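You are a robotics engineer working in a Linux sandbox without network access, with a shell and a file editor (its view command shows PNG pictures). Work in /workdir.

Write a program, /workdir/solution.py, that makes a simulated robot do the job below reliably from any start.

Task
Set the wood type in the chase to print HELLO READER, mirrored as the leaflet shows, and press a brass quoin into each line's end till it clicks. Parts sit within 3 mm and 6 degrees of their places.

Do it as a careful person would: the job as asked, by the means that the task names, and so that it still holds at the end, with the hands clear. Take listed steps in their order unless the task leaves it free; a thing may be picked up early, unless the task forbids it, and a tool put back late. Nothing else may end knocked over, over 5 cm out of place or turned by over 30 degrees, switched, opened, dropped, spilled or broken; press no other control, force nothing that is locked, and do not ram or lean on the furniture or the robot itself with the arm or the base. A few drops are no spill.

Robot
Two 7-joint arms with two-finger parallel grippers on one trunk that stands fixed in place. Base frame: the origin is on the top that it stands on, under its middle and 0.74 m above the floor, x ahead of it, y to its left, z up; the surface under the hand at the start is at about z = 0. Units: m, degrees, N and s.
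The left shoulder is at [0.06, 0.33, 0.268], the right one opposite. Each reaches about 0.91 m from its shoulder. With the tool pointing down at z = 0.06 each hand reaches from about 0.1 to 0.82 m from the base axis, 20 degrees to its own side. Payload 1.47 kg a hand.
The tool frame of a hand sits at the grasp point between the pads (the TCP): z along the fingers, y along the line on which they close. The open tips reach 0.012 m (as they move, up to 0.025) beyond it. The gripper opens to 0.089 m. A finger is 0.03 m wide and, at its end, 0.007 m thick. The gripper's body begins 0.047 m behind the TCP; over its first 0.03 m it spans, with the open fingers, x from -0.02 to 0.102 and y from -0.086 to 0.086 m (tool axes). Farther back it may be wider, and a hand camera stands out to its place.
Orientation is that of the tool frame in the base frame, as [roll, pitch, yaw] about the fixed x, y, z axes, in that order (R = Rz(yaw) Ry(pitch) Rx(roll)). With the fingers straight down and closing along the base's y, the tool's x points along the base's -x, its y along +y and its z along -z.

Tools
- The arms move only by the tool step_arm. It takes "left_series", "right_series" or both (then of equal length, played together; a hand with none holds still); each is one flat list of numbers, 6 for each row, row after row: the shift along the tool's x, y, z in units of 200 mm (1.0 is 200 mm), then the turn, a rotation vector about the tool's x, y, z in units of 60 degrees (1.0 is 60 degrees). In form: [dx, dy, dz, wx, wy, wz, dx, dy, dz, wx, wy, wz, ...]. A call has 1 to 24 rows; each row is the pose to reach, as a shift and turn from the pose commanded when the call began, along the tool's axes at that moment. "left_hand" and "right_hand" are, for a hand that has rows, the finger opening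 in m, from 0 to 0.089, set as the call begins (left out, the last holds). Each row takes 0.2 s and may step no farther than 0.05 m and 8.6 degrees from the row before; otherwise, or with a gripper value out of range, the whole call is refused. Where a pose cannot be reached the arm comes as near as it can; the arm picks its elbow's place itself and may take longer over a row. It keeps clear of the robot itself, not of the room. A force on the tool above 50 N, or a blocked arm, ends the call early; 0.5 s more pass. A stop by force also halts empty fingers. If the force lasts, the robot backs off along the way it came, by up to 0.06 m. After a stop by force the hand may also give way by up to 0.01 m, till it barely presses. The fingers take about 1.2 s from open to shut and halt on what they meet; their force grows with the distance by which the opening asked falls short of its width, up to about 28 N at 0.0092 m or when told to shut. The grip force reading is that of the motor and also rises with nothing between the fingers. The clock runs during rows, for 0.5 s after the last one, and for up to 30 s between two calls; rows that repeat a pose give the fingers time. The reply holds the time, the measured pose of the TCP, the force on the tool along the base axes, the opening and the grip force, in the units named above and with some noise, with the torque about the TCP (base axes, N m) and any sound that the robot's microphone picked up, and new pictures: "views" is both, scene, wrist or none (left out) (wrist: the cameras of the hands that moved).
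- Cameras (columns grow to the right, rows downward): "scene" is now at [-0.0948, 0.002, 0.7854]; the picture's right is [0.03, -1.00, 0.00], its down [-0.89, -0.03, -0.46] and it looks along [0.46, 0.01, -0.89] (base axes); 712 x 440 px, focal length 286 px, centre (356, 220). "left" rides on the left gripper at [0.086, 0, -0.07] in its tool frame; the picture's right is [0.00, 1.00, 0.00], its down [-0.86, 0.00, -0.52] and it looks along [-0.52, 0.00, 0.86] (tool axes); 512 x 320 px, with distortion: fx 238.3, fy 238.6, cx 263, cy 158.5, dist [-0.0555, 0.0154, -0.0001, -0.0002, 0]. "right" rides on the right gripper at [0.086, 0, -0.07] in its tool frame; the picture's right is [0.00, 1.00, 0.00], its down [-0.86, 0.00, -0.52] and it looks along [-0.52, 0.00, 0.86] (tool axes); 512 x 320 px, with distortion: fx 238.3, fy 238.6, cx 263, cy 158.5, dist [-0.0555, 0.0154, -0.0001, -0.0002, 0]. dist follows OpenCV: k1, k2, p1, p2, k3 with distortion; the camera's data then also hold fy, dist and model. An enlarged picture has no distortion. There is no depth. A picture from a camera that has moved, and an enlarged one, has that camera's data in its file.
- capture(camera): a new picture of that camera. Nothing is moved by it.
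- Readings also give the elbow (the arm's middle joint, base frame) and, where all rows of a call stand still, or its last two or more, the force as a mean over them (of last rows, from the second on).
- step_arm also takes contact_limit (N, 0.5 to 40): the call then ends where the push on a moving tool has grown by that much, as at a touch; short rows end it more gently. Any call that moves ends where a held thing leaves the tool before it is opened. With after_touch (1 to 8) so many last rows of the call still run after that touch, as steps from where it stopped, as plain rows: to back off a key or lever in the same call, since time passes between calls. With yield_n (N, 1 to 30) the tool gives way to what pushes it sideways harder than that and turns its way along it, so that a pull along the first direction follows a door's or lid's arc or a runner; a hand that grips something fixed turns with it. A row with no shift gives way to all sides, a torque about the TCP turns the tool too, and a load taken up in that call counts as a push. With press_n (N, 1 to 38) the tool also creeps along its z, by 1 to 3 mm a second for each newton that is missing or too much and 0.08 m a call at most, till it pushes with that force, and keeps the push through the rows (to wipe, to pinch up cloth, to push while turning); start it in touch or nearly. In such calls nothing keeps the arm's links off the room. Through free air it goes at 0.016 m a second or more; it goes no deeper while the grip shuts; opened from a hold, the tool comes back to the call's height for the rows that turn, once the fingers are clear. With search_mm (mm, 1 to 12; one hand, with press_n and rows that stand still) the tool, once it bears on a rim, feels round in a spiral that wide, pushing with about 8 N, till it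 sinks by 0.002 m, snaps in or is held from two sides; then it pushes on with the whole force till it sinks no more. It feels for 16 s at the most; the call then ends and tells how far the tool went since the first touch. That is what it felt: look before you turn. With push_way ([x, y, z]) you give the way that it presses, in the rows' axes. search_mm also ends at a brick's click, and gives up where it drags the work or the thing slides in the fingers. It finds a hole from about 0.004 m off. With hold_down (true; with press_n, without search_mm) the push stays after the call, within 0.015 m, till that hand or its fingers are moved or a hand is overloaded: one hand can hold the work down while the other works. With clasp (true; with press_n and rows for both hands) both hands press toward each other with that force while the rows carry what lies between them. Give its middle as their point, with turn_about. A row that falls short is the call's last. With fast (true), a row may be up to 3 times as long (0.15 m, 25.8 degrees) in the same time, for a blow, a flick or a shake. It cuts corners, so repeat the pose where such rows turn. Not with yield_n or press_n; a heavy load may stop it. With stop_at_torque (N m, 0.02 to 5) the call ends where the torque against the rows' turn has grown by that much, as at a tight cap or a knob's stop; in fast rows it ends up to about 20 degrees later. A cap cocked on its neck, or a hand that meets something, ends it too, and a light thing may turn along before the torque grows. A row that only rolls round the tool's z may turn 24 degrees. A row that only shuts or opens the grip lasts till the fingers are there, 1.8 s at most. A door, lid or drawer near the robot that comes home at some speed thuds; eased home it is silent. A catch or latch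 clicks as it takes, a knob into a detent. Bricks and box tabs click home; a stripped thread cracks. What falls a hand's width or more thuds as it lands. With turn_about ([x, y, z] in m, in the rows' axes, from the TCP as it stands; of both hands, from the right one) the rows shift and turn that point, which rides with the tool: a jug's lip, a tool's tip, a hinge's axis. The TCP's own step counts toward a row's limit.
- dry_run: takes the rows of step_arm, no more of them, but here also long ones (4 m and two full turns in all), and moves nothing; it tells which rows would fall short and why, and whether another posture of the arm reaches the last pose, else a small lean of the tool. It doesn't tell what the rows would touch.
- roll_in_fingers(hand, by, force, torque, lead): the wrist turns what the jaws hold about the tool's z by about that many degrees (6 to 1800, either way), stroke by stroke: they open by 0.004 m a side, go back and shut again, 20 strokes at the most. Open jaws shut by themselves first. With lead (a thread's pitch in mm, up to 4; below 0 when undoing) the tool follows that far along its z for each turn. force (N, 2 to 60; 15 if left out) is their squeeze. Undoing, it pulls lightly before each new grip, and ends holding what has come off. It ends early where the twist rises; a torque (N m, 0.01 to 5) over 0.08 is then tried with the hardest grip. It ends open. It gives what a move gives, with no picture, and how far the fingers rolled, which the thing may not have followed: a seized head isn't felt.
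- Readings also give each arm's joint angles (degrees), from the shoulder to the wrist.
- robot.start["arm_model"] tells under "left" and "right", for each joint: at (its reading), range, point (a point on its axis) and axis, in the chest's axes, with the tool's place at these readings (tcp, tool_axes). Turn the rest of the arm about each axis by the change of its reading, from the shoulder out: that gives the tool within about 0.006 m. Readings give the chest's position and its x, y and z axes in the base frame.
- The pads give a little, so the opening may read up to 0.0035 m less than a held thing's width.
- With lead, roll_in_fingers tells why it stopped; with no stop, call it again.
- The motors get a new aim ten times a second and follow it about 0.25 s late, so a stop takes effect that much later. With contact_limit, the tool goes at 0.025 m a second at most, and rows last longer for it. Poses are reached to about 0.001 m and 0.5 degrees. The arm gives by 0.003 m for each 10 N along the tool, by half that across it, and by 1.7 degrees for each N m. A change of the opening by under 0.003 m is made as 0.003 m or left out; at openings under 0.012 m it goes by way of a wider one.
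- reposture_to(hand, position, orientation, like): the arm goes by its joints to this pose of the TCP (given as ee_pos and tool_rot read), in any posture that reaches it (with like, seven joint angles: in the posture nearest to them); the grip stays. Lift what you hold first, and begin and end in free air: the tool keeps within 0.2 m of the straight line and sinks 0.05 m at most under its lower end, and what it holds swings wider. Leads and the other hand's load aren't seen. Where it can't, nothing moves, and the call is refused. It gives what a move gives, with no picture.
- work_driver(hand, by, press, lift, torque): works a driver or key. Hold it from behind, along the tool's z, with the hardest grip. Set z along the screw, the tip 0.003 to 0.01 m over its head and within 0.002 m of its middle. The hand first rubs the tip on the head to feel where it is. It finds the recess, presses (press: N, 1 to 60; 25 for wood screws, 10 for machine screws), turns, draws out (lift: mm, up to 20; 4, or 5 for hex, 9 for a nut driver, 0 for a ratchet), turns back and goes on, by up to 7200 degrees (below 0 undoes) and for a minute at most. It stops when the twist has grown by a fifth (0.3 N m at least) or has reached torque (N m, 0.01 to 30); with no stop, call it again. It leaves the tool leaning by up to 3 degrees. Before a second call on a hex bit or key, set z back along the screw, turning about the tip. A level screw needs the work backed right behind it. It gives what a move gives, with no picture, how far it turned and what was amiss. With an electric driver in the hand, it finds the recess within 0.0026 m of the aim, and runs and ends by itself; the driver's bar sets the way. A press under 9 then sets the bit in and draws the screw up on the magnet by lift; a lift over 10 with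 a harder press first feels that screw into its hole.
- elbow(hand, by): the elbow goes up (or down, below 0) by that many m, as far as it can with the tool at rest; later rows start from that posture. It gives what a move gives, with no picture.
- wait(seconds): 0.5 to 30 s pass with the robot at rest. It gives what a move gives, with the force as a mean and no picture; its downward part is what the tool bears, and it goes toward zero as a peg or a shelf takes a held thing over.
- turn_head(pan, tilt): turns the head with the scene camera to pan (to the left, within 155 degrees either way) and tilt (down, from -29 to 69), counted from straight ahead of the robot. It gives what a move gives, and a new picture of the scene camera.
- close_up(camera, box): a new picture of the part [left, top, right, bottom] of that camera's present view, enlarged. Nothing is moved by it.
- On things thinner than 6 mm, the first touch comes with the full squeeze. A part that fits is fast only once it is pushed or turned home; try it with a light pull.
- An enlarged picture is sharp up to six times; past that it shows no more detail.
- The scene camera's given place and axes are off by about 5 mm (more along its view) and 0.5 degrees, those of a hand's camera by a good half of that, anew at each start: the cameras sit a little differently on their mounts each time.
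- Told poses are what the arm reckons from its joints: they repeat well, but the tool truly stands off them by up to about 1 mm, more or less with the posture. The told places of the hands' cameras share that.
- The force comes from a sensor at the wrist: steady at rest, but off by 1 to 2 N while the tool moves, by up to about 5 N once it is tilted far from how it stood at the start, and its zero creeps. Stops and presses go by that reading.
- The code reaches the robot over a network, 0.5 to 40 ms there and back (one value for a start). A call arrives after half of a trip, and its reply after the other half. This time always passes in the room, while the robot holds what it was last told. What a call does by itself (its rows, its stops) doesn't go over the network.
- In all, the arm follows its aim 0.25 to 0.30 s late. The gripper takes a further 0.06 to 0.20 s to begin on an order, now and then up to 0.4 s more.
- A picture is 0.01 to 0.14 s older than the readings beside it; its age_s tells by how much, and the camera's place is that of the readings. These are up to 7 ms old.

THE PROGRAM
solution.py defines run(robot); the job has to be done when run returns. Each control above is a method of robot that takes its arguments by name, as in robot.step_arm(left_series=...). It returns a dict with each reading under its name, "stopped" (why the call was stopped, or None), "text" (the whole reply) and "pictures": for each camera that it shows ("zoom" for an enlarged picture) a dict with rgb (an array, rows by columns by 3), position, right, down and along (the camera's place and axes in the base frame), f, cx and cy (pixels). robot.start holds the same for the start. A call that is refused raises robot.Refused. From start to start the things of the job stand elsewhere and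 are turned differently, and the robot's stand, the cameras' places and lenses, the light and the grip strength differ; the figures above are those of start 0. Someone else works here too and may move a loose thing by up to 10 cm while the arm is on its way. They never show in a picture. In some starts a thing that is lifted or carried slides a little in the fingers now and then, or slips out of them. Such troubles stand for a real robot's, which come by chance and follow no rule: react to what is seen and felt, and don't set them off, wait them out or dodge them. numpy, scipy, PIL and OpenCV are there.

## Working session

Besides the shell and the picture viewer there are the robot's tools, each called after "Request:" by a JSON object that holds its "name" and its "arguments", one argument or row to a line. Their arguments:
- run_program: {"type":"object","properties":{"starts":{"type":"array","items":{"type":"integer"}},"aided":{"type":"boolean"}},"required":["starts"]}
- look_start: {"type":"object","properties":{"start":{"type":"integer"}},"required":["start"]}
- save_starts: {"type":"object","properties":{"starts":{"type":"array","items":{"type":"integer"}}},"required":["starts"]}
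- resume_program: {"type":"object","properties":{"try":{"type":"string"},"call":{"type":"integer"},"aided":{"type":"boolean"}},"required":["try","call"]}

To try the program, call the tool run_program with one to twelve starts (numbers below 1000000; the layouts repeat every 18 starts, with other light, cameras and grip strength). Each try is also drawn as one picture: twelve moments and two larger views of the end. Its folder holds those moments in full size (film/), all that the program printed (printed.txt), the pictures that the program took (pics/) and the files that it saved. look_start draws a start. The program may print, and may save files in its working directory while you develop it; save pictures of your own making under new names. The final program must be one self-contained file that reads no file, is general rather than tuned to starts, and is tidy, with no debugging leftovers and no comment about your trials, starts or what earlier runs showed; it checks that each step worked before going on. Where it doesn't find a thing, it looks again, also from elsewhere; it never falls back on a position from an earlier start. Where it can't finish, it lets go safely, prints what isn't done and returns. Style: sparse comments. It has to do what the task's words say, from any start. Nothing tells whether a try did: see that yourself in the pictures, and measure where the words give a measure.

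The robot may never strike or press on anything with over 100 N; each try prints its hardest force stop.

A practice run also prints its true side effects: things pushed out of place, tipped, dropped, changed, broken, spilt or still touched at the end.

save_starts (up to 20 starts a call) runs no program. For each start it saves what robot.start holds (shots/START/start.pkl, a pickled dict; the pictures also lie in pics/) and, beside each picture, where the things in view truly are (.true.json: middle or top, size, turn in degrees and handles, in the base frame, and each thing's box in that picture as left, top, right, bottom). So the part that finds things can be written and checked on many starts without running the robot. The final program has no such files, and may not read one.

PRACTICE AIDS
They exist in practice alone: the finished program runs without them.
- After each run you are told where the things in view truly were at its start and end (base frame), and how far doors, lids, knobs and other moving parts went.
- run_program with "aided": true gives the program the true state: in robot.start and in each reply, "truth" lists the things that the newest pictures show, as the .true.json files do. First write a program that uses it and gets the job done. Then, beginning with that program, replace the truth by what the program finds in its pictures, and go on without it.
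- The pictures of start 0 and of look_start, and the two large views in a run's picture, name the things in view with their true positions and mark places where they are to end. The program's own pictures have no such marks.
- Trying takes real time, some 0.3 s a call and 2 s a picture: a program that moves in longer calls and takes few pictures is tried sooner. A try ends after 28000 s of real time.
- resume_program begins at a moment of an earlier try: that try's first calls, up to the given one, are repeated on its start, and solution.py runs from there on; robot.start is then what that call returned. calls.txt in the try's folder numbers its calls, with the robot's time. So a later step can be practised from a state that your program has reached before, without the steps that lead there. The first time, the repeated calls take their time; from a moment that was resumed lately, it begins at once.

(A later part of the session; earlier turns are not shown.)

```bash
cd /workdir && sed -n 1,520p solution.py
```

```text
"""Sets HELLO READER in the chase, mirrored, and locks each line with a brass quoin."""
import contextlib
import functools
import itertools
from collections import Counter

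import cv2
import numpy as np
from scipy.ndimage import map_coordinates, percentile_filter
from scipy.spatial.transform import Rotation

MM = 0.001
HANDS = ("left", "right")
CAMERAS = ("scene", *HANDS)
UP = np.array([0.0, 0.0, 1.0])


class Trouble(Exception):
    """A step did not work; the part in work is looked for and tried anew."""


class Hindered(Trouble):
    """No move is open at all."""


# ---------------------------------------------------------------- poses

def pose(rot=None, at=(0, 0, 0)):
    T = np.eye(4)
    if rot is not None:
        T[:3, :3] = rot
    T[:3, 3] = at
    return T


def turn(vector):
    return cv2.Rodrigues(np.asarray(vector, float))[0]


def rotvec(rot):
    return Rotation.from_matrix(rot).as_rotvec()


def about(axis, degrees):
    return turn(np.eye(3)["xyz".index(axis)] * np.radians(degrees))


def inv(T):
    return pose(T[:3, :3].T, -T[:3, :3].T @ T[:3, 3])


def apply(T, points):
    return np.asarray(points, float) @ T[:3, :3].T + T[:3, 3]


def shifted(T, by):
    return pose(T[:3, :3], T[:3, 3] + by)


def nudged(T, twist):
    """T shifted by twist[:3] and turned in place by twist[3:], both in base axes."""
    return pose(turn(twist[3:]) @ T[:3, :3], T[:3, 3] + twist[:3])


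def gap(A, B):
    """Distance (m) and angle (degrees) between two poses."""
    cosine = (np.sum(A[:3, :3] * B[:3, :3]) - 1) / 2
    return np.linalg.norm(A[:3, 3] - B[:3, 3]), np.degrees(np.arccos(np.clip(cosine, -1, 1)))


def unit(v):
    return v / np.maximum(np.linalg.norm(v, axis=-1, keepdims=True), 1e-12)


def apart(a, b):
    return np.linalg.norm(np.asarray(a)[..., :2] - np.asarray(b)[..., :2], axis=-1)


def swung(a, b):
    """The shortest turn that takes direction a to b."""
    return Rotation.align_vectors([b], [a])[0].as_matrix()


def levelled(rot):
    """These axes, tipped till the steepest of them is vertical."""
    steepest = rot[:, np.abs(rot[2]).argmax()]
    return swung(steepest, UP * np.sign(steepest[2])) @ rot


def heading(v):
    return np.degrees(np.arctan2(v[1], v[0]))


def wrap(degrees):
    return (degrees + 180) % 360 - 180


def pointing_down(yaw, lean=0.0):
    """Tool axes with x toward yaw; a positive lean raises the camera's side."""
    return about("z", yaw) @ np.diag([1.0, -1.0, -1.0]) @ about("y", lean)


def yaw_of(T):
    return heading(T[:3, 1]) + 90


def glide(A, B, step=0.04, spin=None):
    """Poses from A (left out) to B; spin is the turn about the vertical, which may go the long way."""
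    if spin is None:
        spin = wrap(yaw_of(B) - yaw_of(A))
    rest = rotvec(A[:3, :3].T @ about("z", -spin) @ B[:3, :3])
    angle = np.linalg.norm(np.degrees(A[:3, :3] @ rest) + UP * spin)
    n = max(1, int(np.ceil(max(gap(A, B)[0] / step, angle / 7.0, abs(spin) / 7.0))))
    return [pose(about("z", spin * t) @ A[:3, :3] @ turn(rest * t), A[:3, 3] + (B[:3, 3] - A[:3, 3]) * t)
            for t in np.arange(1, n + 1) / n]


def box_points(lo, hi, spacing):
    lo, hi = np.asarray(lo, float), np.asarray(hi, float)
    ticks = [np.linspace(a, b, int(np.ceil((b - a) / spacing)) + 1) for a, b in zip(lo, hi)]
    grid = np.stack(np.meshgrid(*ticks, indexing="ij"), -1).reshape(-1, 3)
    return grid[(np.isclose(grid, lo) | np.isclose(grid, hi)).any(1)]


def corners(lo, hi):
    return np.array(list(itertools.product(*zip(lo, hi))), float)


# ---------------------------------------------------------------- the things

LINES = ("HELLO", "READER")
QUOIN = "quoin"
LENGTH = 30 * MM
RELIEF = 1.5 * MM
WIDTH = {kind: width * MM for kind, width in dict(
    H=26.1, E=21.1, L=19.5, O=24.45, R=23.6, A=27.2, D=25.3, F=20.3, B=22.8, P=22.2, quoin=16).items()}

# The mirrored letters as seen from above, in 0.1 mm; "|" begins a counter.
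GLYPHS = {
    "H": """-110 119 -5 119 -5 70 -19 68 -19 27 19 27 19 68 5 70 5 119 110 119 110 70 97 68 97 -68 110 -70
            110 -119 5 -119 5 -70 19 -68 19 -19 -19 -19 -19 -68 -5 -70 -5 -119 -110 -119 -110 -70 -97 -68
            -97 68 -110 70""",
    "E": """-85 119 85 119 85 70 73 68 73 -68 85 -70 85 -119 -85 -119 -85 -19 -28 -19 -28 -68 3 -68 3 -15
            -19 -15 -19 21 3 21 3 68 -28 68 -28 27 -85 27""",
    "L": """-28 119 77 119 77 70 65 68 65 -68 77 -70 77 -119 -77 -119 -77 -42 -28 -42 -28 -68 -6 -68 -6 68
            -28 70""",
    "O": """0 119 58 104 90 68 102 12 102 -12 90 -68 58 -104 0 -119 -58 -104 -90 -68 -102 -12 -102 12 -90 68
            -58 104 | 0 68 13 63 20 45 20 -45 13 -63 0 -68 -13 -63 -20 -45 -20 45 -13 63""",
    "R": """97 119 97 70 84 68 84 -68 97 -70 97 -119 -3 -119 -3 -70 13 -68 13 -20 -8 -21 -16 -34 -16 -119
            -97 -119 -97 -70 -86 -68 -83 -30 -75 -18 -62 -7 -75 7 -84 26 -86 64 -78 91 -62 108 -30 119
            | 13 69 13 20 -8 20 -15 29 -15 58 -7 68""",
    "A": """-54 119 54 119 103 -69 116 -70 116 -119 15 -119 15 -70 30 -68 26 -45 -9 -45 -15 -68 0 -70 0 -119
            -116 -119 -116 -70 -103 -69 | 7 49 19 -11 -5 -11""",
    "D": """106 119 106 70 93 68 93 -68 106 -70 106 -119 -20 -119 -62 -104 -79 -88 -95 -60 -104 -20 -104 20
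            -95 62 -80 88 -62 104 -20 119 | 16 68 16 -68 -4 -68 -15 -62 -20 -48 -20 48 -15 62 -4 68""",
    "F": """-81 119 81 119 81 70 68 68 68 -68 81 -70 81 -119 -44 -119 -44 -70 -8 -68 -8 -17 -48 -17 -48 18
            -8 18 -8 68 -33 68 -33 40 -81 40""",
    "B": """93 119 93 70 80 68 80 -68 93 -70 93 -119 -30 -119 -62 -108 -83 -91 -92 -68 -92 -40 -85 -21 -72 -9
            -48 1 -67 13 -83 33 -88 55 -84 86 -65 109 -35 119 | 10 68 10 20 -8 21 -17 35 -17 53 -8 67
            | 10 -17 10 -68 -8 -67 -20 -50 -20 -32 -7 -17""",
    "P": """90 119 90 70 77 68 77 -68 90 -70 90 -119 -19 -119 -19 -70 5 -68 5 -22 -38 -21 -72 -6 -82 6 -89 27
            -89 66 -81 91 -65 109 -30 119 | 5 68 5 18 -7 21 -15 36 -14 56 -6 67""",
}

# The chase's frame lies on the table: x to the right along the lines, y away from its label.
RIM, BED = 18 * MM, 8 * MM
CHASE = np.array([[-94.3, -66], [94.5, 62]]) * MM
SLOTS = np.array([[[-64.2, 10.5], [64.2, 41.5]], [[-79.85, -41.5], [79.85, -10.5]]]) * MM
PLATES = np.array([[[-61.7, 13], [-49.7, 39]], [[-77.35, -39], [-65.35, -13]]]) * MM
LABEL = np.array([[-52, -59], [52, -48]]) * MM

# The leaflet's frame lies at the middle of its foot. Its page leans back and bears three dark drawings.
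PAGE = pose(about("x", 58.5), [0, 0, 2 * MM])
SHEET = np.array([[-213, 0], [213, 0], [213, 303], [-213, 303]]) * MM
DRAWINGS = np.array([[[-189, 231], [-113, 221], [-120, 175], [-195, 186]],
                     [[-78, 113], [34, 100], [23, 29], [-89, 43]],
                     [[71, 102], [183, 102], [183, 28], [71, 28]]]) * MM
LEAFLET_DEPTH = 193 * MM


def rectangle(span, z):
    (x0, y0), (x1, y1) = span
    return np.array([[x0, y0, z], [x1, y0, z], [x1, y1, z], [x0, y1, z]])


def sides(ring):
    return list(zip(ring, np.roll(ring, -1, 0)))


class Outline:
    """Points along a thing's edges, each with its edge's direction and the normals of its two faces."""

    def __init__(self, edges, spacing):
        rows = []
        for a, b, *normals in edges:
            count = max(1, round(np.linalg.norm(b - a) / spacing))
            rows += [[a + (b - a) * (i + 0.5) / count, unit(b - a), *(normals or (UP, UP))] for i in range(count)]
        rows = np.array(rows)
        self.points, self.tangents, self.normals = rows[:, 0], rows[:, 1], rows[:, 2:]

    def facing(self, eye):
        return (np.einsum("nki,ni->nk", self.normals, unit(eye - self.points)) > 0.08).any(1)


class Shape:
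    """A letter block or a quoin: a prism along y, with its origin in the middle and z toward its face."""

    def __init__(self, kind):
        x = WIDTH[kind] / 2 / MM
        right = [(6, -10), (x, -4), (x, 9.7)] if kind == QUOIN else [(x, -11.5), (x, 10)]
        profile = np.array(right + [(-x, z) for x, z in right[::-1]]) * MM
        near, far = (np.insert(profile, 1, y, axis=1) for y in (-LENGTH / 2, LENGTH / 2))
        along = np.array([0.0, 1.0, 0.0])
        faces = [unit(np.cross(b - a, along)) * -1 for a, b in sides(near)]
        edges = [(near[i], far[i], faces[i - 1], faces[i]) for i in range(len(near))]
        for ring, normal in ((near, -along), (far, along)):
            edges += [(a, b, face, normal) for (a, b), face in zip(sides(ring), faces)]
        self.corners = np.vstack([near, far])
        self.outline = Outline(edges, 1.5 * MM)
        self.half = np.array([x * MM, LENGTH / 2, -profile[0, 1]])
        self.bulk = np.vstack([self.corners, UP * self.half])

    def resting(self, rot, xy, level=0.0):
        return pose(rot, [*xy[:2], level - (self.bulk @ rot[2]).min()])


SHAPES = {kind: Shape(kind) for kind in WIDTH}
HALF_TURN = pose(about("z", 180))
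FACE = pose(at=[0, 0, 11.5 * MM - RELIEF / 2])
CHASE_OUTLINE = Outline(sum((sides(rectangle(span, RIM)) for span in (CHASE, *SLOTS)), [])
                        + sum((sides(rectangle(span, BED + 0.5 * MM)) for span in PLATES), []), 4 * MM)
LEAFLET_OUTLINE = Outline(sum((sides(apply(PAGE, np.insert(ring, 2, 0, axis=1))) for ring in (SHEET, *DRAWINGS)), []),
                          20 * MM)
LEAFLET = np.vstack([apply(PAGE, np.insert(SHEET, 2, 0, axis=1)),
                     rectangle([SHEET[0], [SHEET[1, 0], LEAFLET_DEPTH]], 0)])


class Part:
    """A letter block or a quoin; grain is that of the picture in which it was seen."""

    def __init__(self, kind, T, score=0.0, grain=np.inf):
        self.kind, self.T, self.score, self.grain = kind, T, score, grain
        self.shape = SHAPES[kind]

    @property
    def at(self):
        return self.T[:3, 3]

    @property
    def upright(self):
        return self.T[2, 2] > 0.995

    @property
    def flat(self):
        return np.abs(self.T[2, :3]).max() > 0.995

    @property
    def corners(self):
        return apply(self.T, self.shape.corners)

    @property
    def face(self):
        return apply(self.T, self.shape.corners[self.shape.corners[:, 2] > 0])

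    @property
    def symmetric(self):
        return self.kind in ("O", QUOIN)


# ---------------------------------------------------------------- pictures

COMPASS = np.array([about("z", angle)[:2, 0] for angle in range(0, 360, 15)])


def blurred(image, sigma):
    return cv2.GaussianBlur(image, (0, 0), sigma) if sigma > 0.3 else image


def disc(radius):
    return cv2.getStructuringElement(cv2.MORPH_ELLIPSE, (2 * max(1, round(radius)) + 1,) * 2)


def sample(image, pixels):
    return map_coordinates(image, pixels.T[::-1], output=float, order=1, mode="nearest")


def camera_pose(picture):
    axes = np.array([picture[name] for name in ("right", "down", "along")]).T
    return pose(Rotation.from_matrix(axes).as_matrix(), picture["position"])


class View:
    """A picture; mount is how the camera truly sits against its told place, tint its colour cast."""

    def __init__(self, picture, mount, tint=None):
        self.told = camera_pose(picture)
        self.camera = self.told @ mount
        self.f, self.centre = picture["f"], np.array([picture["cx"], picture["cy"]]) - 0.5
        self.rgb = picture["rgb"].astype(np.float32)
        self.size = np.array(self.rgb.shape[1::-1])
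        red, _, blue = cv2.split(blurred(self.rgb, 0.8))
        warmth = (red - blue) / (red + blue + 24)
        self.tint = float(np.median(warmth)) if tint is None else tint
        self.warmth = warmth - self.tint
        self.wood = self.rgb @ np.float32([1 - self.tint, 1, -0.6 * (1 + self.tint)])

    @property
    def eye(self):
        return self.camera[:3, 3]

    def glow(self):
        """Warmth over that of the surroundings, by which wood and brass stand out in any light."""
        scale = self.grain(self.cast(self.size / 2, 0.01)) / (4 * MM)
        small = cv2.resize(self.warmth, None, fx=scale, fy=scale, interpolation=cv2.INTER_AREA)
        return self.warmth - cv2.resize(percentile_filter(small, 25, size=21), tuple(self.size))

    def project(self, points, camera=None):
        local = apply(inv(self.camera if camera is None else camera), points)
        return local[..., :2] / np.maximum(local[..., 2:], 0.01) * self.f + self.centre

    def cast(self, pixels, z):
        """Where the pixels' rays meet the height z."""
        flat = (np.asarray(pixels, float) - self.centre) / self.f
        rays = np.insert(flat, 2, 1, axis=-1) @ self.camera[:3, :3].T
        return self.eye + rays * (z - self.eye[2]) / np.minimum(rays[..., 2:], -0.2)

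    def inside(self, pixels, border=0):
        return ((pixels >= border) & (pixels <= self.size - 1 - border)).all(-1)

    def grain(self, point):
        """Metres to a pixel at that point."""
        return max(apply(inv(self.camera), point)[2], 0.05) / self.f

    def plan(self, image, frame, half, pitch):
        """The image seen square to the frame's xy plane; pixel (0, 0) lies at -half."""
        lens = np.array([[self.f, 0, self.centre[0]], [0, self.f, self.centre[1]], [0, 0, 1]])
        plane = (inv(self.camera) @ frame)[:3, [0, 1, 3]] @ [[pitch, 0, -half], [0, pitch, -half], [0, 0, 1]]
        return cv2.warpPerspective(blurred(image, 0.5 * pitch / self.grain(frame[:3, 3])), lens @ plane,
                                   (round(2 * half / pitch) + 1,) * 2, flags=cv2.WARP_INVERSE_MAP | cv2.INTER_LINEAR)

    def cover(self, solids, grow=0.0):
        """A mask of the pixels on any of these convex point sets."""
        mask = np.zeros(self.rgb.shape[:2], np.uint8)
        for points in solids:
            depths = apply(inv(self.camera), points)[:, 2] - 0.03
            ahead, behind = np.flatnonzero(depths > 0), np.flatnonzero(depths <= 0)
            cuts = [points[i] + (points[j] - points[i]) * depths[i] / (depths[i] - depths[j])
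                    for i in ahead for j in behind]
            if len(ahead):
                hull = cv2.convexHull(self.project(np.vstack([points[ahead], *cuts])).round().astype(np.int32))
                cv2.fillConvexPoly(mask, hull, 1)
                cv2.polylines(mask, [hull], True, 1, 1 + min(round(2 * grow / self.grain(points.mean(0))), 80))
        return mask > 0


def moved(T, spread, x):
    """T moved in its own axes; x counts in units of spread, whose zeros stay fixed."""
    twist = np.array(spread, float)
    twist[twist > 0] *= x
    return T @ pose(turn(twist[3:]), twist[:3])


def newton_step(misses, x, weight=1.0):
    """A least-squares step that also holds x near zero."""
    miss = misses(x)
    J = np.array([(misses(x + d) - miss) / 0.005 for d in np.eye(len(x)) * 0.005])
    return np.linalg.solve(J * weight @ J.T + np.eye(len(x)), J * weight @ miss + x)


def freedom(shift, degrees):
    return np.r_[np.multiply(shift, MM), np.radians(degrees)]


ON_TABLE = freedom((10, 10, 0), (0, 0, 5))
MOUNT = freedom((3, 3, 4), (0.4, 0.4, 0.4))


def flat_freedom(T):
    """Lets a thing slide and turn on its support, whichever of its faces is down."""
    vertical = np.abs(T[2, :3]) > 0.7
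    return freedom(np.where(vertical, 0, 10), vertical * 20)


# ---------------------------------------------------------------- finding edges

def edge_steps(view, outline, T, reach, hidden):
    """The strongest colour step within reach (m) of each visible point of the outline."""
    points = apply(T, outline.points)
    pixels = view.project(points)
    reach = max(reach / view.grain(T[:3, 3]), 2.0)
    seen = outline.facing(apply(inv(T), view.eye)) & view.inside(pixels, 3)
    if hidden is not None:
        seen &= sample(hidden.view(np.uint8), pixels) == 0
    index = np.flatnonzero(seen)
    if len(index) < 6:
        return index[:0], np.zeros((0, 2)), np.zeros((0, 2)), np.zeros(0)
    pixels = pixels[index]
    tangents = unit(view.project(points[index] + outline.tangents[index] @ T[:3, :3].T * MM) - pixels)
    normals = tangents[:, ::-1] * [-1, 1]
    offsets = np.linspace(-reach - 1, reach + 1, int(4 * reach) + 5)
    image = blurred(np.sqrt(view.rgb + 8), max(0.7, reach / 12))
    profile = 0
    for aside in (-2, -1, 0, 1, 2):
        grid = (pixels + aside * tangents)[:, None] + offsets[:, None] * normals[:, None]
        profile = profile + cv2.remap(image, grid.astype(np.float32), None, cv2.INTER_LINEAR,
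                                      borderMode=cv2.BORDER_REPLICATE) / 5
    slope = np.linalg.norm(np.gradient(profile, offsets, axis=1), axis=2)
    peaks = (slope[:, 1:-1] >= slope[:, :-2]) & (slope[:, 1:-1] > slope[:, 2:])
    best = 1 + (slope[:, 1:-1] * peaks * np.exp(-(offsets[1:-1] / reach) ** 2)).argmax(1)
    before, top, after = (slope[np.arange(len(best)), best + k] for k in (-1, 0, 1))
    shift = np.clip(0.5 * (before - after) / np.minimum(before - 2 * top + after, -1e-6), -1, 1)
    found = pixels + (offsets[best] + shift * (offsets[1] - offsets[0]))[:, None] * normals
    return index, found, normals, np.clip((top * peaks.any(1) - 0.05) / 0.1, 0, 1)


def fit_edges(shots, outline, T, spread, reaches):
    """Fits a pose to the edges in these views, searching so many mm round them; also gives the share found."""
    x = np.zeros(np.count_nonzero(spread))

    def misses(x):
        points = apply(moved(T, spread, x), outline.points)
        return np.concatenate([((view.project(points[index]) - found) * normals).sum(1) / slack
                               for view, slack, index, found, normals, _ in steps])

    for reach in np.multiply(reaches, MM):
        steps = [(view, max(0.3 * reach / view.grain(T[:3, 3]), 0.6),
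                  *edge_steps(view, outline, moved(T, spread, x), reach, hidden)) for view, hidden in shots]
        trust = np.concatenate([step[-1] for step in steps])
        if trust.sum() < 6:
            return T, 0.0
        for _ in range(5):
            x = x - newton_step(misses, x, trust / (1 + misses(x) ** 2))
    return moved(T, spread, x), float(np.mean(trust * np.exp(-(misses(x) / 1.5) ** 2)))


def fit_outline(view, outline, T, spread, reaches, hidden=None):
    return fit_edges([(view, hidden)], outline, T, spread, reaches)


def fit_chase(view, guess, hidden):
    """The chase's pose in a close view, searched for up to some 15 mm round the guess."""
    fits = []
    for x, y in itertools.product((0, -9, 9), repeat=2):
        T, _ = fit_outline(view, CHASE_OUTLINE, shifted(guess, [x * MM, y * MM, 0]), freedom((10, 10, 10), (0, 0, 3)),
                           (8, 6, 4, 2.5), hidden)
        fits.append(fit_outline(view, CHASE_OUTLINE, T, freedom((10, 10, 10), (2, 2, 3)), (2.5, 1.5, 1, 0.7), hidden))
    return max(fits, key=lambda fit: fit[1])


def solve_mount(sightings, chase, mount_spread, chase_spread):
    """The camera's mount and the chase's pose that best agree with where the views show the chase."""
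    marks = CHASE_OUTLINE.points[::8]

    def misses(x):
        mount, T = moved(np.eye(4), mount_spread, x[:6]), moved(chase, chase_spread, x[6:])
        rows = []
        for view, seen in sightings:
            pixels = view.project(apply(seen, marks))
            miss = (view.project(apply(T, marks), view.told @ mount) - pixels)[view.inside(pixels)]
            rows.append(miss.ravel() * view.grain(seen[:3, 3]) / MM)
        return np.concatenate(rows)

    x = np.zeros(6 + np.count_nonzero(chase_spread))
    for _ in range(4):
        x = x - newton_step(misses, x, 0.1)
    return moved(np.eye(4), mount_spread, x[:6]), moved(chase, chase_spread, x[6:]), np.sqrt(np.mean(misses(x) ** 2))


def chase_guesses(view):
    """The likeliest poses of the chase, best first."""
    pitch, half = 3 * MM, 0.6
    frame = pose(at=[0.35, 0, RIM])

    def contrast(light, warmth):
        layers = np.dstack([light, 4 * warmth]).astype(np.float32)
        return np.clip(layers - blurred(layers, 4), -0.4, 0.4)

    drawing = np.zeros((81, 81, 2), np.float32)
    for span, value in ((CHASE, (-0.35, -0.08)), *((slot, (-0.45, -0.08)) for slot in SLOTS),
                        *((plate, (0.2, 0.3)) for plate in PLATES), (LABEL, (0.25, 0))):
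        cv2.fillConvexPoly(drawing, ((rectangle(span, 0)[:, :2] / pitch + 40) * 16).astype(np.int32), value, shift=4)
    drawing = contrast(*cv2.split(blurred(drawing, 0.8)))
    light = np.log(view.rgb.mean(2) + 10)
    seen = view.plan(np.ones_like(light), frame, half, pitch) > 0.99
    plan = contrast(view.plan(light, frame, half, pitch), view.plan(view.warmth, frame, half, pitch))
    plan = np.where(cv2.erode(seen.view(np.uint8), disc(8))[..., None], plan, np.float32(0.1))
    angles = range(0, 360, 5)
    turned = [cv2.warpAffine(drawing, cv2.getRotationMatrix2D((40, 40), -angle, 1), (81, 81)) for angle in angles]
    scores = np.array([cv2.matchTemplate(plan, template, cv2.TM_CCORR_NORMED) for template in turned])
    for _ in range(4):
        i, row, column = np.unravel_index(scores.argmax(), scores.shape)
        yield pose(about("z", angles[i]), [*(frame[:2, 3] + (np.array([column, row]) + 40) * pitch - half), 0])
        scores[:, max(row - 8, 0):row + 9, max(column - 8, 0):column + 9] = 0


def find_leaflet(views, chase):
    """Searches behind the chase for the pale page; gives the leaflet's pose."""
    grid = np.stack(np.meshgrid(np.arange(-0.3, 0.3, 0.006), np.arange(0.08, 0.36, 0.005), [0.0]), -1).reshape(-1, 3)
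    paper = np.cross(PAGE[:3, 2], LEAFLET_OUTLINE.tangents) * 6 * MM
    lights = [blurred(np.log(view.rgb.mean(2) + 10), 0.8) for view in views]
    fits = []
    for angle in np.arange(-16, 16.1, 2):
        turned, score = pose(about("z", angle)), 0
        for view, light in zip(views, lights):
            rims = (view.project(apply(chase, apply(turned, points) + grid[:, None])).astype(np.float32)
                    for points in (LEAFLET_OUTLINE.points + paper, LEAFLET_OUTLINE.points - paper))
            pale, dark = (cv2.remap(light, pixels, None, cv2.INTER_LINEAR, borderValue=np.nan) for pixels in rims)
            score = score + np.nansum(np.tanh((pale - dark) / 0.3), axis=1)
        fits.append((chase @ shifted(turned, grid[score.argmax()]), score.max()))
    return max(fits, key=lambda fit: fit[1])[0]


def find_clutter(view, known):
    """The boxes and trays on the table: the pose of each, with half its footprint and its height."""
    pitch, half = 3 * MM, 0.75
    frame = pose(at=[0.35, 0, 0.01])
    warmth = view.plan(view.warmth * ~view.cover(known, 8 * MM), frame, half, pitch)
    closed = cv2.morphologyEx((warmth > 0.22).view(np.uint8), cv2.MORPH_CLOSE, disc(3))
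    bulky = cv2.morphologyEx(closed, cv2.MORPH_OPEN, disc(7))
```

```bash
cd /workdir && sed -n 520,1025p solution.py
```

```text
    bulky = cv2.morphologyEx(closed, cv2.MORPH_OPEN, disc(7))
    thin = cv2.morphologyEx(warmth, cv2.MORPH_TOPHAT, disc(6)) > 0.1
    boxes = []
    for mask, height in ((bulky, 0.19), (thin.view(np.uint8), 0.028)):
        for contour in cv2.findContours(mask, cv2.RETR_EXTERNAL, cv2.CHAIN_APPROX_SIMPLE)[0]:
            centre, size, angle = cv2.minAreaRect(contour)
            if 0.06 < max(size) * pitch < 0.35 and min(size) * pitch > 0.04:
                at = frame[:2, 3] + np.array(centre) * pitch - half
                boxes.append((pose(about("z", angle), [*at, 0]), np.array([*np.array(size) * pitch / 2, height])))
    return boxes


# ---------------------------------------------------------------- finding parts

@functools.cache
def face_picture(letter, blur):
    """Wood (1) and ink (0) at 0.2 mm to a pixel, with the block's middle at pixel 120; blur is in mm."""
    picture = np.ones((241, 241), np.float32)
    for value, ring in zip((0, 1, 1), GLYPHS[letter].split("|")):
        cv2.fillPoly(picture, [np.array(ring.split(), np.int32).reshape(-1, 2) + 240], value, shift=1)
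    return blurred(picture, blur / 0.2)


def on_face(letter, xy):
    return (np.abs(xy) <= SHAPES[letter].half[:2] - 0.7 * MM).all(-1)


def normalised(values):
    return unit(values - values.mean())


@functools.cache
def stencils():
    """Every letter at every 15 degrees, on a patch of 21 by 21 pixels of 2 mm."""
    grid = (np.indices((21, 21))[::-1].reshape(2, -1).T - 10) * 2 * MM
    names = list(itertools.product(GLYPHS, range(0, 360, 15)))
    masks, patterns = np.zeros((2, len(grid), len(names)), np.float32)
    for i, (letter, angle) in enumerate(names):
        xy = grid @ about("z", angle)[:2, :2]
        mask = on_face(letter, xy)
        masks[mask, i] = 1
        patterns[mask, i] = normalised(sample(face_picture(letter, 1.3), xy[mask] / (0.2 * MM) + 120))
    return names, masks, patterns


def fit_face(view, letter, T, spread, blur):
    """Fits a block's pose to the look of its face, blurred by so many mm; the score is their correlation."""
    grain = view.grain(T[:3, 3])
    ticks = np.arange(-15, 15.01, 1.5 * blur) * MM
    xy = np.stack(np.meshgrid(ticks, ticks), -1).reshape(-1, 2)
    sight = unit(apply(inv(T @ FACE), view.eye))
    smear = sight[:2] / max(sight[2], 0.4) * RELIEF / 2
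    xy = xy[on_face(letter, xy)]
    points = apply(FACE, np.insert(xy, 2, 0, axis=1))
    picture = face_picture(letter, round(float(np.hypot(blur, 0.7 * grain / MM)), 1))
    wanted = normalised(np.minimum(*(sample(picture, (xy + side * smear) / (0.2 * MM) + 120) for side in (-1, 1))))
    low = np.clip(view.project(T[:3, 3]) - 0.035 / grain, 0, view.size - 2).astype(int)
    high = low + int(0.07 / grain) + 2
    image = blurred(view.wood[low[1]:high[1], low[0]:high[0]], blur * MM / grain)

    def misses(x):
        return 30 * (normalised(sample(image, view.project(apply(moved(T, spread, x), points)) - low)) - wanted)

    x = np.zeros(np.count_nonzero(spread))
    for _ in range(8):
        step = newton_step(misses, x)
        x = x - step
        if np.abs(step).max() < 0.01:
            break
    return Part(letter, moved(T, spread, x), 1 - np.sum(misses(x) ** 2) / 1800, grain)


def likeliest_letter(view, T):
    """The letter that a block in this pose seems to bear, or None."""
    fits = [fit_face(view, letter, T, freedom((2, 2, 0), (0, 0, 3)), 0.45) for letter in GLYPHS]
    best = max(fits, key=lambda fit: fit.score)
    return best.kind if best.score > 0.6 else None


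def read_letters(view, frame, half, hidden):
    """The blocks whose faces lie in or near the frame's xy plane."""
    pitch, spread = 2 * MM, freedom((5, 5, 0), (0, 0, 15))
    names, masks, patterns = stencils()
    plan, shown = (view.plan(image, frame, half + 10 * pitch, pitch) for image in (view.wood, np.float32(~hidden)))
    mean, square = cv2.blur(plan, (13, 13)), cv2.blur(plan ** 2, (13, 13))
    likely = (square > 1.04 * mean ** 2) & (cv2.erode(shown, disc(6)) > 0.9)
    cells = np.argwhere(likely[10:-10, 10:-10])
    windows = np.lib.stride_tricks.sliding_window_view(plan, (21, 21))
    scores = np.zeros((len(cells), len(names)), np.float32)
    for first in range(0, len(cells), 4000):
        patches = windows[tuple(cells[first:first + 4000].T)].reshape(-1, 441)
        variance = patches ** 2 @ masks - (patches @ masks) ** 2 / masks.sum(0)
        scores[first:first + 4000] = patches @ patterns / np.sqrt(np.maximum(variance, 1))
    best, parts = scores.max(1, initial=0), []
    for _ in range(60):
        if best.max(initial=0) < 0.72:
            break
        distance = np.linalg.norm(cells - cells[best.argmax()], axis=1) * pitch
        near = np.flatnonzero(distance < 4 * MM)
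        ranking, tried, fits = scores[near].max(0), [], []
        for i in np.argsort(-ranking)[:8]:
            letter, angle = names[i]
            repeated = any(letter == a and abs(wrap(angle - b)) < 40 for a, b in tried)
            if ranking[i] > ranking.max() - 0.12 and not repeated:
                tried.append(names[i])
                xy = cells[near[scores[near, i].argmax()]][::-1] * pitch - half
                fits.append(fit_face(view, letter, frame @ pose(about("z", angle), [*xy, 0]) @ inv(FACE), spread, 1.0))
        fits = [fit_face(view, fit.kind, fit.T, spread, 0.45) for fit in fits if fit.score > 0.86]
        part = max(fits, key=lambda fit: fit.score, default=None)
        found = part is not None and part.score > 0.885 and view.inside(view.project(part.face), -1).all()
        if found:
            parts.append(part)
        best[distance < (17 * MM if found else 7 * MM)] = 0
    return parts


def find_patches(view, hidden, glow):
    """The mask and the hull of each patch of wood or brass that could be a part."""
    grain = view.grain(view.cast(view.size / 2, 0.01))
    darkest = view.rgb.min(2)
    glint = (darkest > 190) & (cv2.morphologyEx(darkest, cv2.MORPH_TOPHAT, np.ones((int(0.025 / grain),) * 2)) > 50)
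    warm = (((view.glow > glow) | glint) & ~hidden).view(np.uint8)
    warm = cv2.morphologyEx(cv2.morphologyEx(warm, cv2.MORPH_CLOSE, disc(0.7 * MM / grain)), cv2.MORPH_OPEN, disc(1))
    count, labels, stats, centres = cv2.connectedComponentsWithStats(warm)
    for i in range(1, count):
        if 150 < stats[i, cv2.CC_STAT_AREA] * (view.grain(view.cast(centres[i], 0.01)) / MM) ** 2 < 1800:
            mask = labels == i
            if np.percentile(view.glow[mask], 80) > 1.5 * glow:
                yield mask, cv2.convexHull(np.argwhere(mask)[:, ::-1].astype(np.int32))[:, 0]


def extents(pixels):
    """How far the pixels reach in each direction of the compass."""
    return (pixels @ COMPASS.T).max(-2)


def centre_of(hull):
    return 2 * extents(hull) @ COMPASS / len(COMPASS)


def fit_quoin(view, hull):
    """Fits a quoin on the table to a patch's hull and then to the edges."""
    shape, fits = SHAPES[QUOIN], []
    for rest in (about("y", 90), np.eye(3), about("x", 90), about("y", 180)):
        tries = []
        for angle in range(0, 180, 6):
            T = shape.resting(about("z", angle) @ rest, [0, 0])
            T[:3, 3] = view.cast(centre_of(hull), T[2, 3])
            pixels = view.project(apply(T, shape.corners))
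            tries.append((np.std(extents(hull - centre_of(hull)) - extents(pixels - centre_of(pixels))), T))
        T = min(tries, key=lambda pair: pair[0])[1]
        fits += [fit_outline(view, shape.outline, guess, flat_freedom(guess), (3, 2, 1.2, 0.8))
                 for guess in (T, nudged(T, np.r_[0, 0, 0, UP * np.pi]))]
    misses = np.array([extents(hull) - extents(view.project(apply(T, shape.corners))) for T, _ in fits])
    misses = np.minimum(np.abs(misses - np.median(misses, axis=1, keepdims=True)), 8).mean(1)
    T, share = fits[np.argmax([share for _, share in fits] - 0.09 * misses)]
    return Part(QUOIN, T, share, view.grain(T[:3, 3]))


def read_quoins(view, hidden):
    parts = []
    for mask, hull in find_patches(view, hidden, 0.22):
        red, green, blue = view.rgb[mask].mean(0)
        if green - blue > 0.4 * (red - blue) and view.inside(hull, 2).all():
            parts.append(fit_quoin(view, hull))
    return [part for part in parts if part.score > 0.4]


class Silhouette:
    """A patch's hull in one view; whole marks the directions in which nothing cuts it short."""

    def __init__(self, view, hull, hidden):
        self.view, self.hidden = view, hidden
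        self.extents, self.ray = extents(hull), unit(view.cast(centre_of(hull), 0) - view.eye)
        cut = cv2.dilate(hidden.view(np.uint8), disc(3), borderValue=1)
        self.whole = sample(cut, hull[(hull @ COMPASS.T).argmax(0)]) == 0

    def misses(self, points):
        """By how many mm the hull reaches beyond these corners, in each direction."""
        beyond = (self.extents - extents(self.view.project(points))) * self.view.grain(points.reshape(-1, 3)[0]) / MM
        return np.where(self.whole, beyond, np.maximum(beyond, 0))


def meeting_point(silhouettes):
    across = [np.eye(3) - np.outer(seen.ray, seen.ray) for seen in silhouettes]
    return np.linalg.solve(sum(across), sum(square @ seen.view.eye for square, seen in zip(across, silhouettes)))


def face_evidence(kind, T, silhouettes):
    """Speaks for a pose whose face shows the letter, and against one whose face should show it and does not."""
    face = T @ FACE
    views = [seen.view for seen in silhouettes if unit(seen.view.eye - face[:3, 3]) @ T[:3, 2] > 0.35]
    if kind == QUOIN or not views:
        return 0.0
    return 2 * (max(fit_face(view, kind, T, freedom((1, 1, 0), (0, 0, 2)), 1.0).score for view in views) - 0.7)


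def fit_tumbled(kind, silhouettes):
    """Fits a part that may lie any way to its silhouettes, then to its edges and its face."""
    shape, free = SHAPES[kind], freedom((8, 8, 8), (25, 25, 25))

    def misses(points):
        return np.concatenate([seen.misses(points) for seen in silhouettes], axis=-1)

    def misfit(points):
        return np.log1p(misses(points) ** 2).mean(-1)

    def settled(T):
        def placed(x):
            return misses(apply(moved(T, free, x), shape.corners))

        x = np.zeros(6)
        for _ in range(7):
            x = x - newton_step(placed, x, 1 / (1 + placed(x) ** 2 / 4))
        return moved(T, free, x)

    attitudes = Rotation.random(1500, random_state=0).as_matrix()
    points = shape.corners @ attitudes.transpose(0, 2, 1) + meeting_point(silhouettes)
    for size in (6, 4, 3, 2, 1):
        shifts = np.vstack([np.eye(3), -np.eye(3), np.zeros(3)]) * size * MM
        points += shifts[np.argmin([misfit(points + shift) for shift in shifts], axis=0)][:, None]
    poses = [settled(pose(attitudes[i], points[i, 0] - attitudes[i] @ shape.corners[0]))
             for i in misfit(points).argsort()[:16]]
    best = min(poses, key=lambda T: misfit(apply(T, shape.corners)))
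    fits, shots = [], [(seen.view, seen.hidden) for seen in silhouettes]
    for rot in Rotation.create_group("O").as_matrix():
        guess = settled(best @ pose(rot))
        T, share = fit_edges(shots, shape.outline, guess, freedom((3, 3, 3), (8, 8, 8)), (3, 2, 1.5))
        fits.append((share - 0.2 * misfit(apply(T, shape.corners)) + face_evidence(kind, T, silhouettes), T))
    score, T = max(fits, key=lambda fit: fit[0])
    return Part(kind, T, score, 0.3 * MM)


# ---------------------------------------------------------------- arms

GIVE_PER_NEWTON = 0.33 * MM


class Kinematics:
    """One arm's joints; follow() foretells the postures that it takes along a path."""

    def __init__(self, start, hand):
        model = start["arm_model"][hand]
        chest = pose(np.array(start["chest axes"]).T, start["chest position"])
        self.zero = np.radians(model["at"])
        low, high = np.array(model["range"]).T
        self.limits = np.radians([np.maximum(low + 4, [-180, -62, -70, -180, -100, -180, -180]),
                                  np.minimum(high - 4, [180, 90, 70, 180, 100, 180, 180])])
        self.points = apply(chest, model["point"])
        self.axes = unit(np.array(model["axis"]) @ chest[:3, :3].T)
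        self.points[4] += self.axes[4] * ((self.points[3] - self.points[4]) @ self.axes[4])  # the forearm's bend
        tool = Rotation.from_matrix(np.array(model["tool_axes"]).T).as_matrix()
        self.tool = chest @ pose(tool, model["tcp"])
        self.shoulder = self.points[0]
        self.column = rod([*self.shoulder[:2], -0.1], self.shoulder, 0.068)

    def may_reach(self, T):
        return 0.12 < np.linalg.norm(apply(T, UP * -0.25) - self.shoulder) < 0.77

    def may_spin(self, q, A, B, spin):
        """Rules out turns that lie far beyond the last joint's range."""
        swing = wrap(heading(apply(B, UP * -0.25) - self.shoulder) - heading(apply(A, UP * -0.25) - self.shoulder))
        return abs(np.degrees(q[6]) - (spin - swing) * np.sign(self.axes[6] @ self.tool[:3, 2])) < 225

    def forward(self, q):
        rot, at = np.eye(3), np.zeros(3)
        points, axes = np.empty((7, 3)), np.empty((7, 3))
        for i in range(7):
            points[i], axes[i] = rot @ self.points[i] + at, rot @ self.axes[i]
            rot = rot @ turn(self.axes[i] * (q[i] - self.zero[i]))
            at = points[i] - rot @ self.points[i]
        return pose(rot, at) @ self.tool, points, axes

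    def boxes(self, q):
        """The arm in this posture, as obstacles to the other."""
        T, points, _ = self.forward(q)
        links = [*points[[1, 2, 3, 5, 6]], apply(T, UP * -0.03)]
        camera = box(T, (0, -0.01, -0.11), (0.1, 0.01, -0.07), 0.015)
        return [*(rod(a, b, 0.06) for a, b in zip(links, links[1:])), camera]

    def follow(self, q, path):
        """Returns the last posture and the joints' places at each pose, or None if out of reach."""
        places = []
        slack = np.radians([1, 8, 25, 1, 25, 1, 1])
        low, high = np.minimum(self.limits[0], q - slack), np.maximum(self.limits[1], q + slack)
        T, points, axes = self.forward(q)
        for goal in path:
            before = q
            for _ in range(6):
                error = np.r_[goal[:3, 3] - T[:3, 3], cv2.Rodrigues(goal[:3, :3] @ T[:3, :3].T)[0].ravel()]
                if np.abs(error[:3]).max() < 0.001 and np.abs(error[3:]).max() < 0.005:
                    break
                J = np.vstack([np.cross(axes, T[:3, 3] - points).T, axes.T])
                q = q + J.T @ np.linalg.solve(J @ J.T + 1e-5 * np.eye(6), error)
                T, points, axes = self.forward(q)
            else:
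                return None
            if (q < low).any() or (q > high).any() or np.abs(q - before).max() > np.radians(30):
                return None
            places.append(points)
        return q, np.array(places)

    def posture(self, T):
        """The plain posture, elbow up, in which the arm reaches this pose, or None."""
        swing, sense = heading(apply(T, UP * -0.25) - self.shoulder), np.sign(self.axes[0, 2])
        q = np.radians([sense * swing, 10, 0, 130, 0, 50, sense * wrap(swing - yaw_of(T))])
        reached = self.follow(q, glide(self.forward(q)[0], T))
        return reached and reached[0]


class Body:
    """The robot's controls, in terms of base-frame poses."""

    def __init__(self, robot):
        self.robot = robot
        self.state = robot.start
        self.arms = {hand: Kinematics(robot.start, hand) for hand in HANDS}
        self.clicked = False

    def tool(self, hand):
        rot = Rotation.from_euler("xyz", self.state[hand + "_tool_rot"], degrees=True).as_matrix()
        return pose(rot, self.state[hand + "_ee_pos"])

    def joints(self, hand):
        return np.radians(self.state[hand + "_joint angles"])

    def opening(self, hand):
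        return self.state[hand + "_opening"]

    def force(self, hand):
        return np.array(self.state[hand + "_contact_force"])

    def rows(self, hand, path):
        back, rows, last = inv(self.tool(hand)), [], np.zeros(3)
        for T in path:
            step = back @ T
            short = np.degrees(rotvec(step[:3, :3]))
            last = min(short, short - 360 * unit(short), key=lambda way: np.linalg.norm(way - last))
            rows.append([*map(float, step[:3, 3] / 0.2), *map(float, last / 60)])
        return rows

    def step(self, hand, rows, opening=None, **options):
        options[hand + "_series"] = [value for row in rows for value in row]
        if opening is not None:
            options[hand + "_hand"] = float(opening)
        try:
            self.state = self.robot.step_arm(**options)
        except self.robot.Refused as refusal:
            raise Trouble(str(refusal)) from None
        self.clicked |= any(sound in str(self.state.get("heard")) for sound in ("click", "snap"))
        return self.state["stopped"]

    def follow(self, hand, path, opening=None, **options):
        """Plays the path; returns why it was stopped, or None."""
        path = list(path)
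        while path:
            here = self.tool(hand)
            distance, angle = gap(here, path[0])
            if distance > 0.048 or angle > 8:
                path[:1] = glide(here, path[0])
            count = len(list(itertools.takewhile(lambda T: gap(here, T)[1] < 165, path[:24])))
            stopped = self.step(hand, self.rows(hand, path[:count]), opening, **options)
            if stopped:
                return stopped
            distance, angle = gap(self.tool(hand), path[count - 1])
            if distance > 0.006 or angle > 4:
                return "fell short"
            path, opening = path[count:], None
        return None

    def go(self, hand, *goals, step=0.04, **options):
        stops = [self.tool(hand), *goals]
        return self.follow(hand, sum((glide(A, B, step) for A, B in zip(stops, goals)), []), **options)

    def press(self, hand):
        """Pushes along the fingers ever harder till it clicks, easing off what pushes sideways, and lets up again."""
        pressed = np.zeros(6)
        for force in (12, 17, 22, 26, 30, 34, 38, 41, 44, 44, 44):
            lacking = self.force(hand) @ self.tool(hand)[:3, :3] + [0, 0, force]
            shift = np.r_[lacking * GIVE_PER_NEWTON / 0.2, 0, 0, 0]
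            pressed += shift
            stopped = self.step(hand, [shift.tolist()] * 3)
            if stopped:
                return
            if self.clicked:
                break
        self.step(hand, np.outer([-0.3, -0.7, -1, -1], pressed).tolist())

    def leap(self, hand, stops):
        """Lets the robot find its own way to each pose and posture, if it can; gives whether it got to the last."""
        for T, posture in stops:
            angles = Rotation.from_matrix(T[:3, :3]).as_euler("xyz", degrees=True)
            with contextlib.suppress(self.robot.Refused):
                self.state = self.robot.reposture_to(hand=hand, position=T[:3, 3].tolist(), orientation=angles.tolist(),
                                                     like=np.degrees(posture).tolist())
                if self.state["stopped"]:
                    raise Hindered("stopped on the way: " + self.state["stopped"])
        return gap(self.tool(hand), stops[-1][0])[0] < 0.01

    def fingers(self, hand):
        """Convex point sets that enclose the fingers."""
        y = self.opening(hand) / 2 / MM
        pieces = (((-15, y, -14), (15, y + 7, 24.5)), ((-8, y, -25), (8, y + 14, 17)), ((-9, y, -60), (9, y + 30, -20)))
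        return [apply(self.tool(hand), corners(*piece) * [1, side, 1] * MM) for piece in pieces for side in (-1, 1)]

    def grip(self, hand, opening):
        if abs(self.opening(hand) - opening) > 2 * MM:
            self.step(hand, [[0.0] * 6], opening)

    def holds(self, hand, least, most):
        return self.state[hand + "_gripper_force"] > 8 and least - 3.8 * MM < self.opening(hand) < most + 1.5 * MM

    def reaches(self, hand, path):
        """Asks the robot itself whether it can pass these poses."""
        keep = [self.tool(hand)]
        for T, following in zip(path, path[1:] + [None]):
            if following is not None:
                done, ahead = T[:3, 3] - keep[-1][:3, 3], following[:3, 3] - T[:3, 3]
                bends = np.linalg.norm(unit(done) - unit(ahead)) > 0.2 and np.linalg.norm(done) > 0.002
                if not bends and gap(keep[-1], T)[1] < 45:
                    continue
            keep.append(T)
        try:
            reply = self.robot.dry_run(**{hand + "_series": sum(self.rows(hand, keep[1:25]), [])})
        except self.robot.Refused:
            return True
        return "fall short" not in reply["text"]

    def raise_elbow(self, hand):
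        shoulder, elbow, wrist = self.arms[hand].forward(self.joints(hand))[1][[1, 3, 5]]
        if abs(unit(np.cross(wrist - shoulder, UP)) @ (elbow - shoulder)) > 0.03:
            with contextlib.suppress(self.robot.Refused):
                self.state = self.robot.elbow(hand=hand, by=0.4)


class Eyes:
    """The cameras, with what has been learnt of their mounts and colour casts."""

    def __init__(self, body):
        self.body = body
        self.lenses = dict(body.state["pictures"])
        self.mounts = {camera: np.eye(4) for camera in CAMERAS}
        self.tints = dict.fromkeys(CAMERAS)
        self.in_tool = {hand: inv(body.tool(hand)) @ camera_pose(self.lenses[hand]) for hand in HANDS}

    def size(self, camera):
        return np.array(self.lenses[camera]["rgb"].shape[1::-1])

    def place(self, camera):
        return self.body.tool(camera) @ self.in_tool[camera] if camera in HANDS else camera_pose(self.lenses[camera])

    def pixels(self, camera, points):
        """Where the points lie in the camera's own, distorted picture, and how far off they are."""
        lens, local = self.lenses[camera], apply(inv(self.place(camera)), points)
        flat = local[:, :2] / np.maximum(local[:, 2:], 0.01)
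        square = np.minimum((flat ** 2).sum(1, keepdims=True), 2)
        k1, k2 = lens.get("dist", (0, 0))[:2]
        return flat * (1 + k1 * square + k2 * square ** 2) * lens["f"] + [lens["cx"], lens["cy"]], local[:, 2]

    def zoom(self, camera, middle, factor):
        span = self.size(camera) / np.clip(factor, 1, 6)
        corner = np.clip(middle - span / 2, 0, self.size(camera) - span)
        reply = self.body.robot.close_up(camera=camera, box=[int(round(v)) for v in (*corner, *(corner + span))])
        view = View(reply["pictures"]["zoom"], self.mounts[camera], self.tints[camera])
        return view

    def wide(self, camera):
        self.tints[camera] = None
        view = self.zoom(camera, self.size(camera) / 2, 1)
        self.tints[camera] = view.tint
        return view

    def look(self, camera, points):
        pixels, _ = self.pixels(camera, points)
        factor = np.min(self.size(camera) / np.ptp(pixels, axis=0))
        return self.zoom(camera, (pixels.min(0) + pixels.max(0)) / 2, factor)

    def tiles(self, camera, points):
        """Overlapping enlargements that show these points at about a millimetre to the pixel."""
        pixels, depths = self.pixels(camera, points)
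        size = self.size(camera)
        seen = ((pixels > 0) & (pixels < size)).all(1)
        if not seen.any():
            return
        pixels, grain = pixels[seen], np.percentile(depths[seen], 70) / self.lenses[camera]["f"]
        factor = np.clip(grain / (1.15 * MM), 1, 6)
        inner = size / factor - 0.05 / grain
        counts = np.ceil((np.ptp(pixels, axis=0) + 1) / inner)
        cell = (np.ptp(pixels, axis=0) + 1) / counts
        for index in np.unique((pixels - pixels.min(0)) // cell, axis=0):
            yield self.zoom(camera, pixels.min(0) + (index + 0.5) * cell, np.min(size / (cell + 0.05 / grain)))

    def viewpoint(self, hand, point, yaw, lean, distance):
        """The tool's pose that brings the point to the middle of its camera's picture."""
        rot = pointing_down(yaw, lean)
        return pose(rot, point - rot @ apply(self.in_tool[hand], UP * distance))

    def turn_head(self, pan, tilt):
        self.body.state = self.body.robot.turn_head(pan=pan, tilt=tilt)
        self.lenses["scene"] = self.body.state["pictures"]["scene"]


# ---------------------------------------------------------------- keeping clear

TIP = 24.5 * MM
OPEN = 0.089
```

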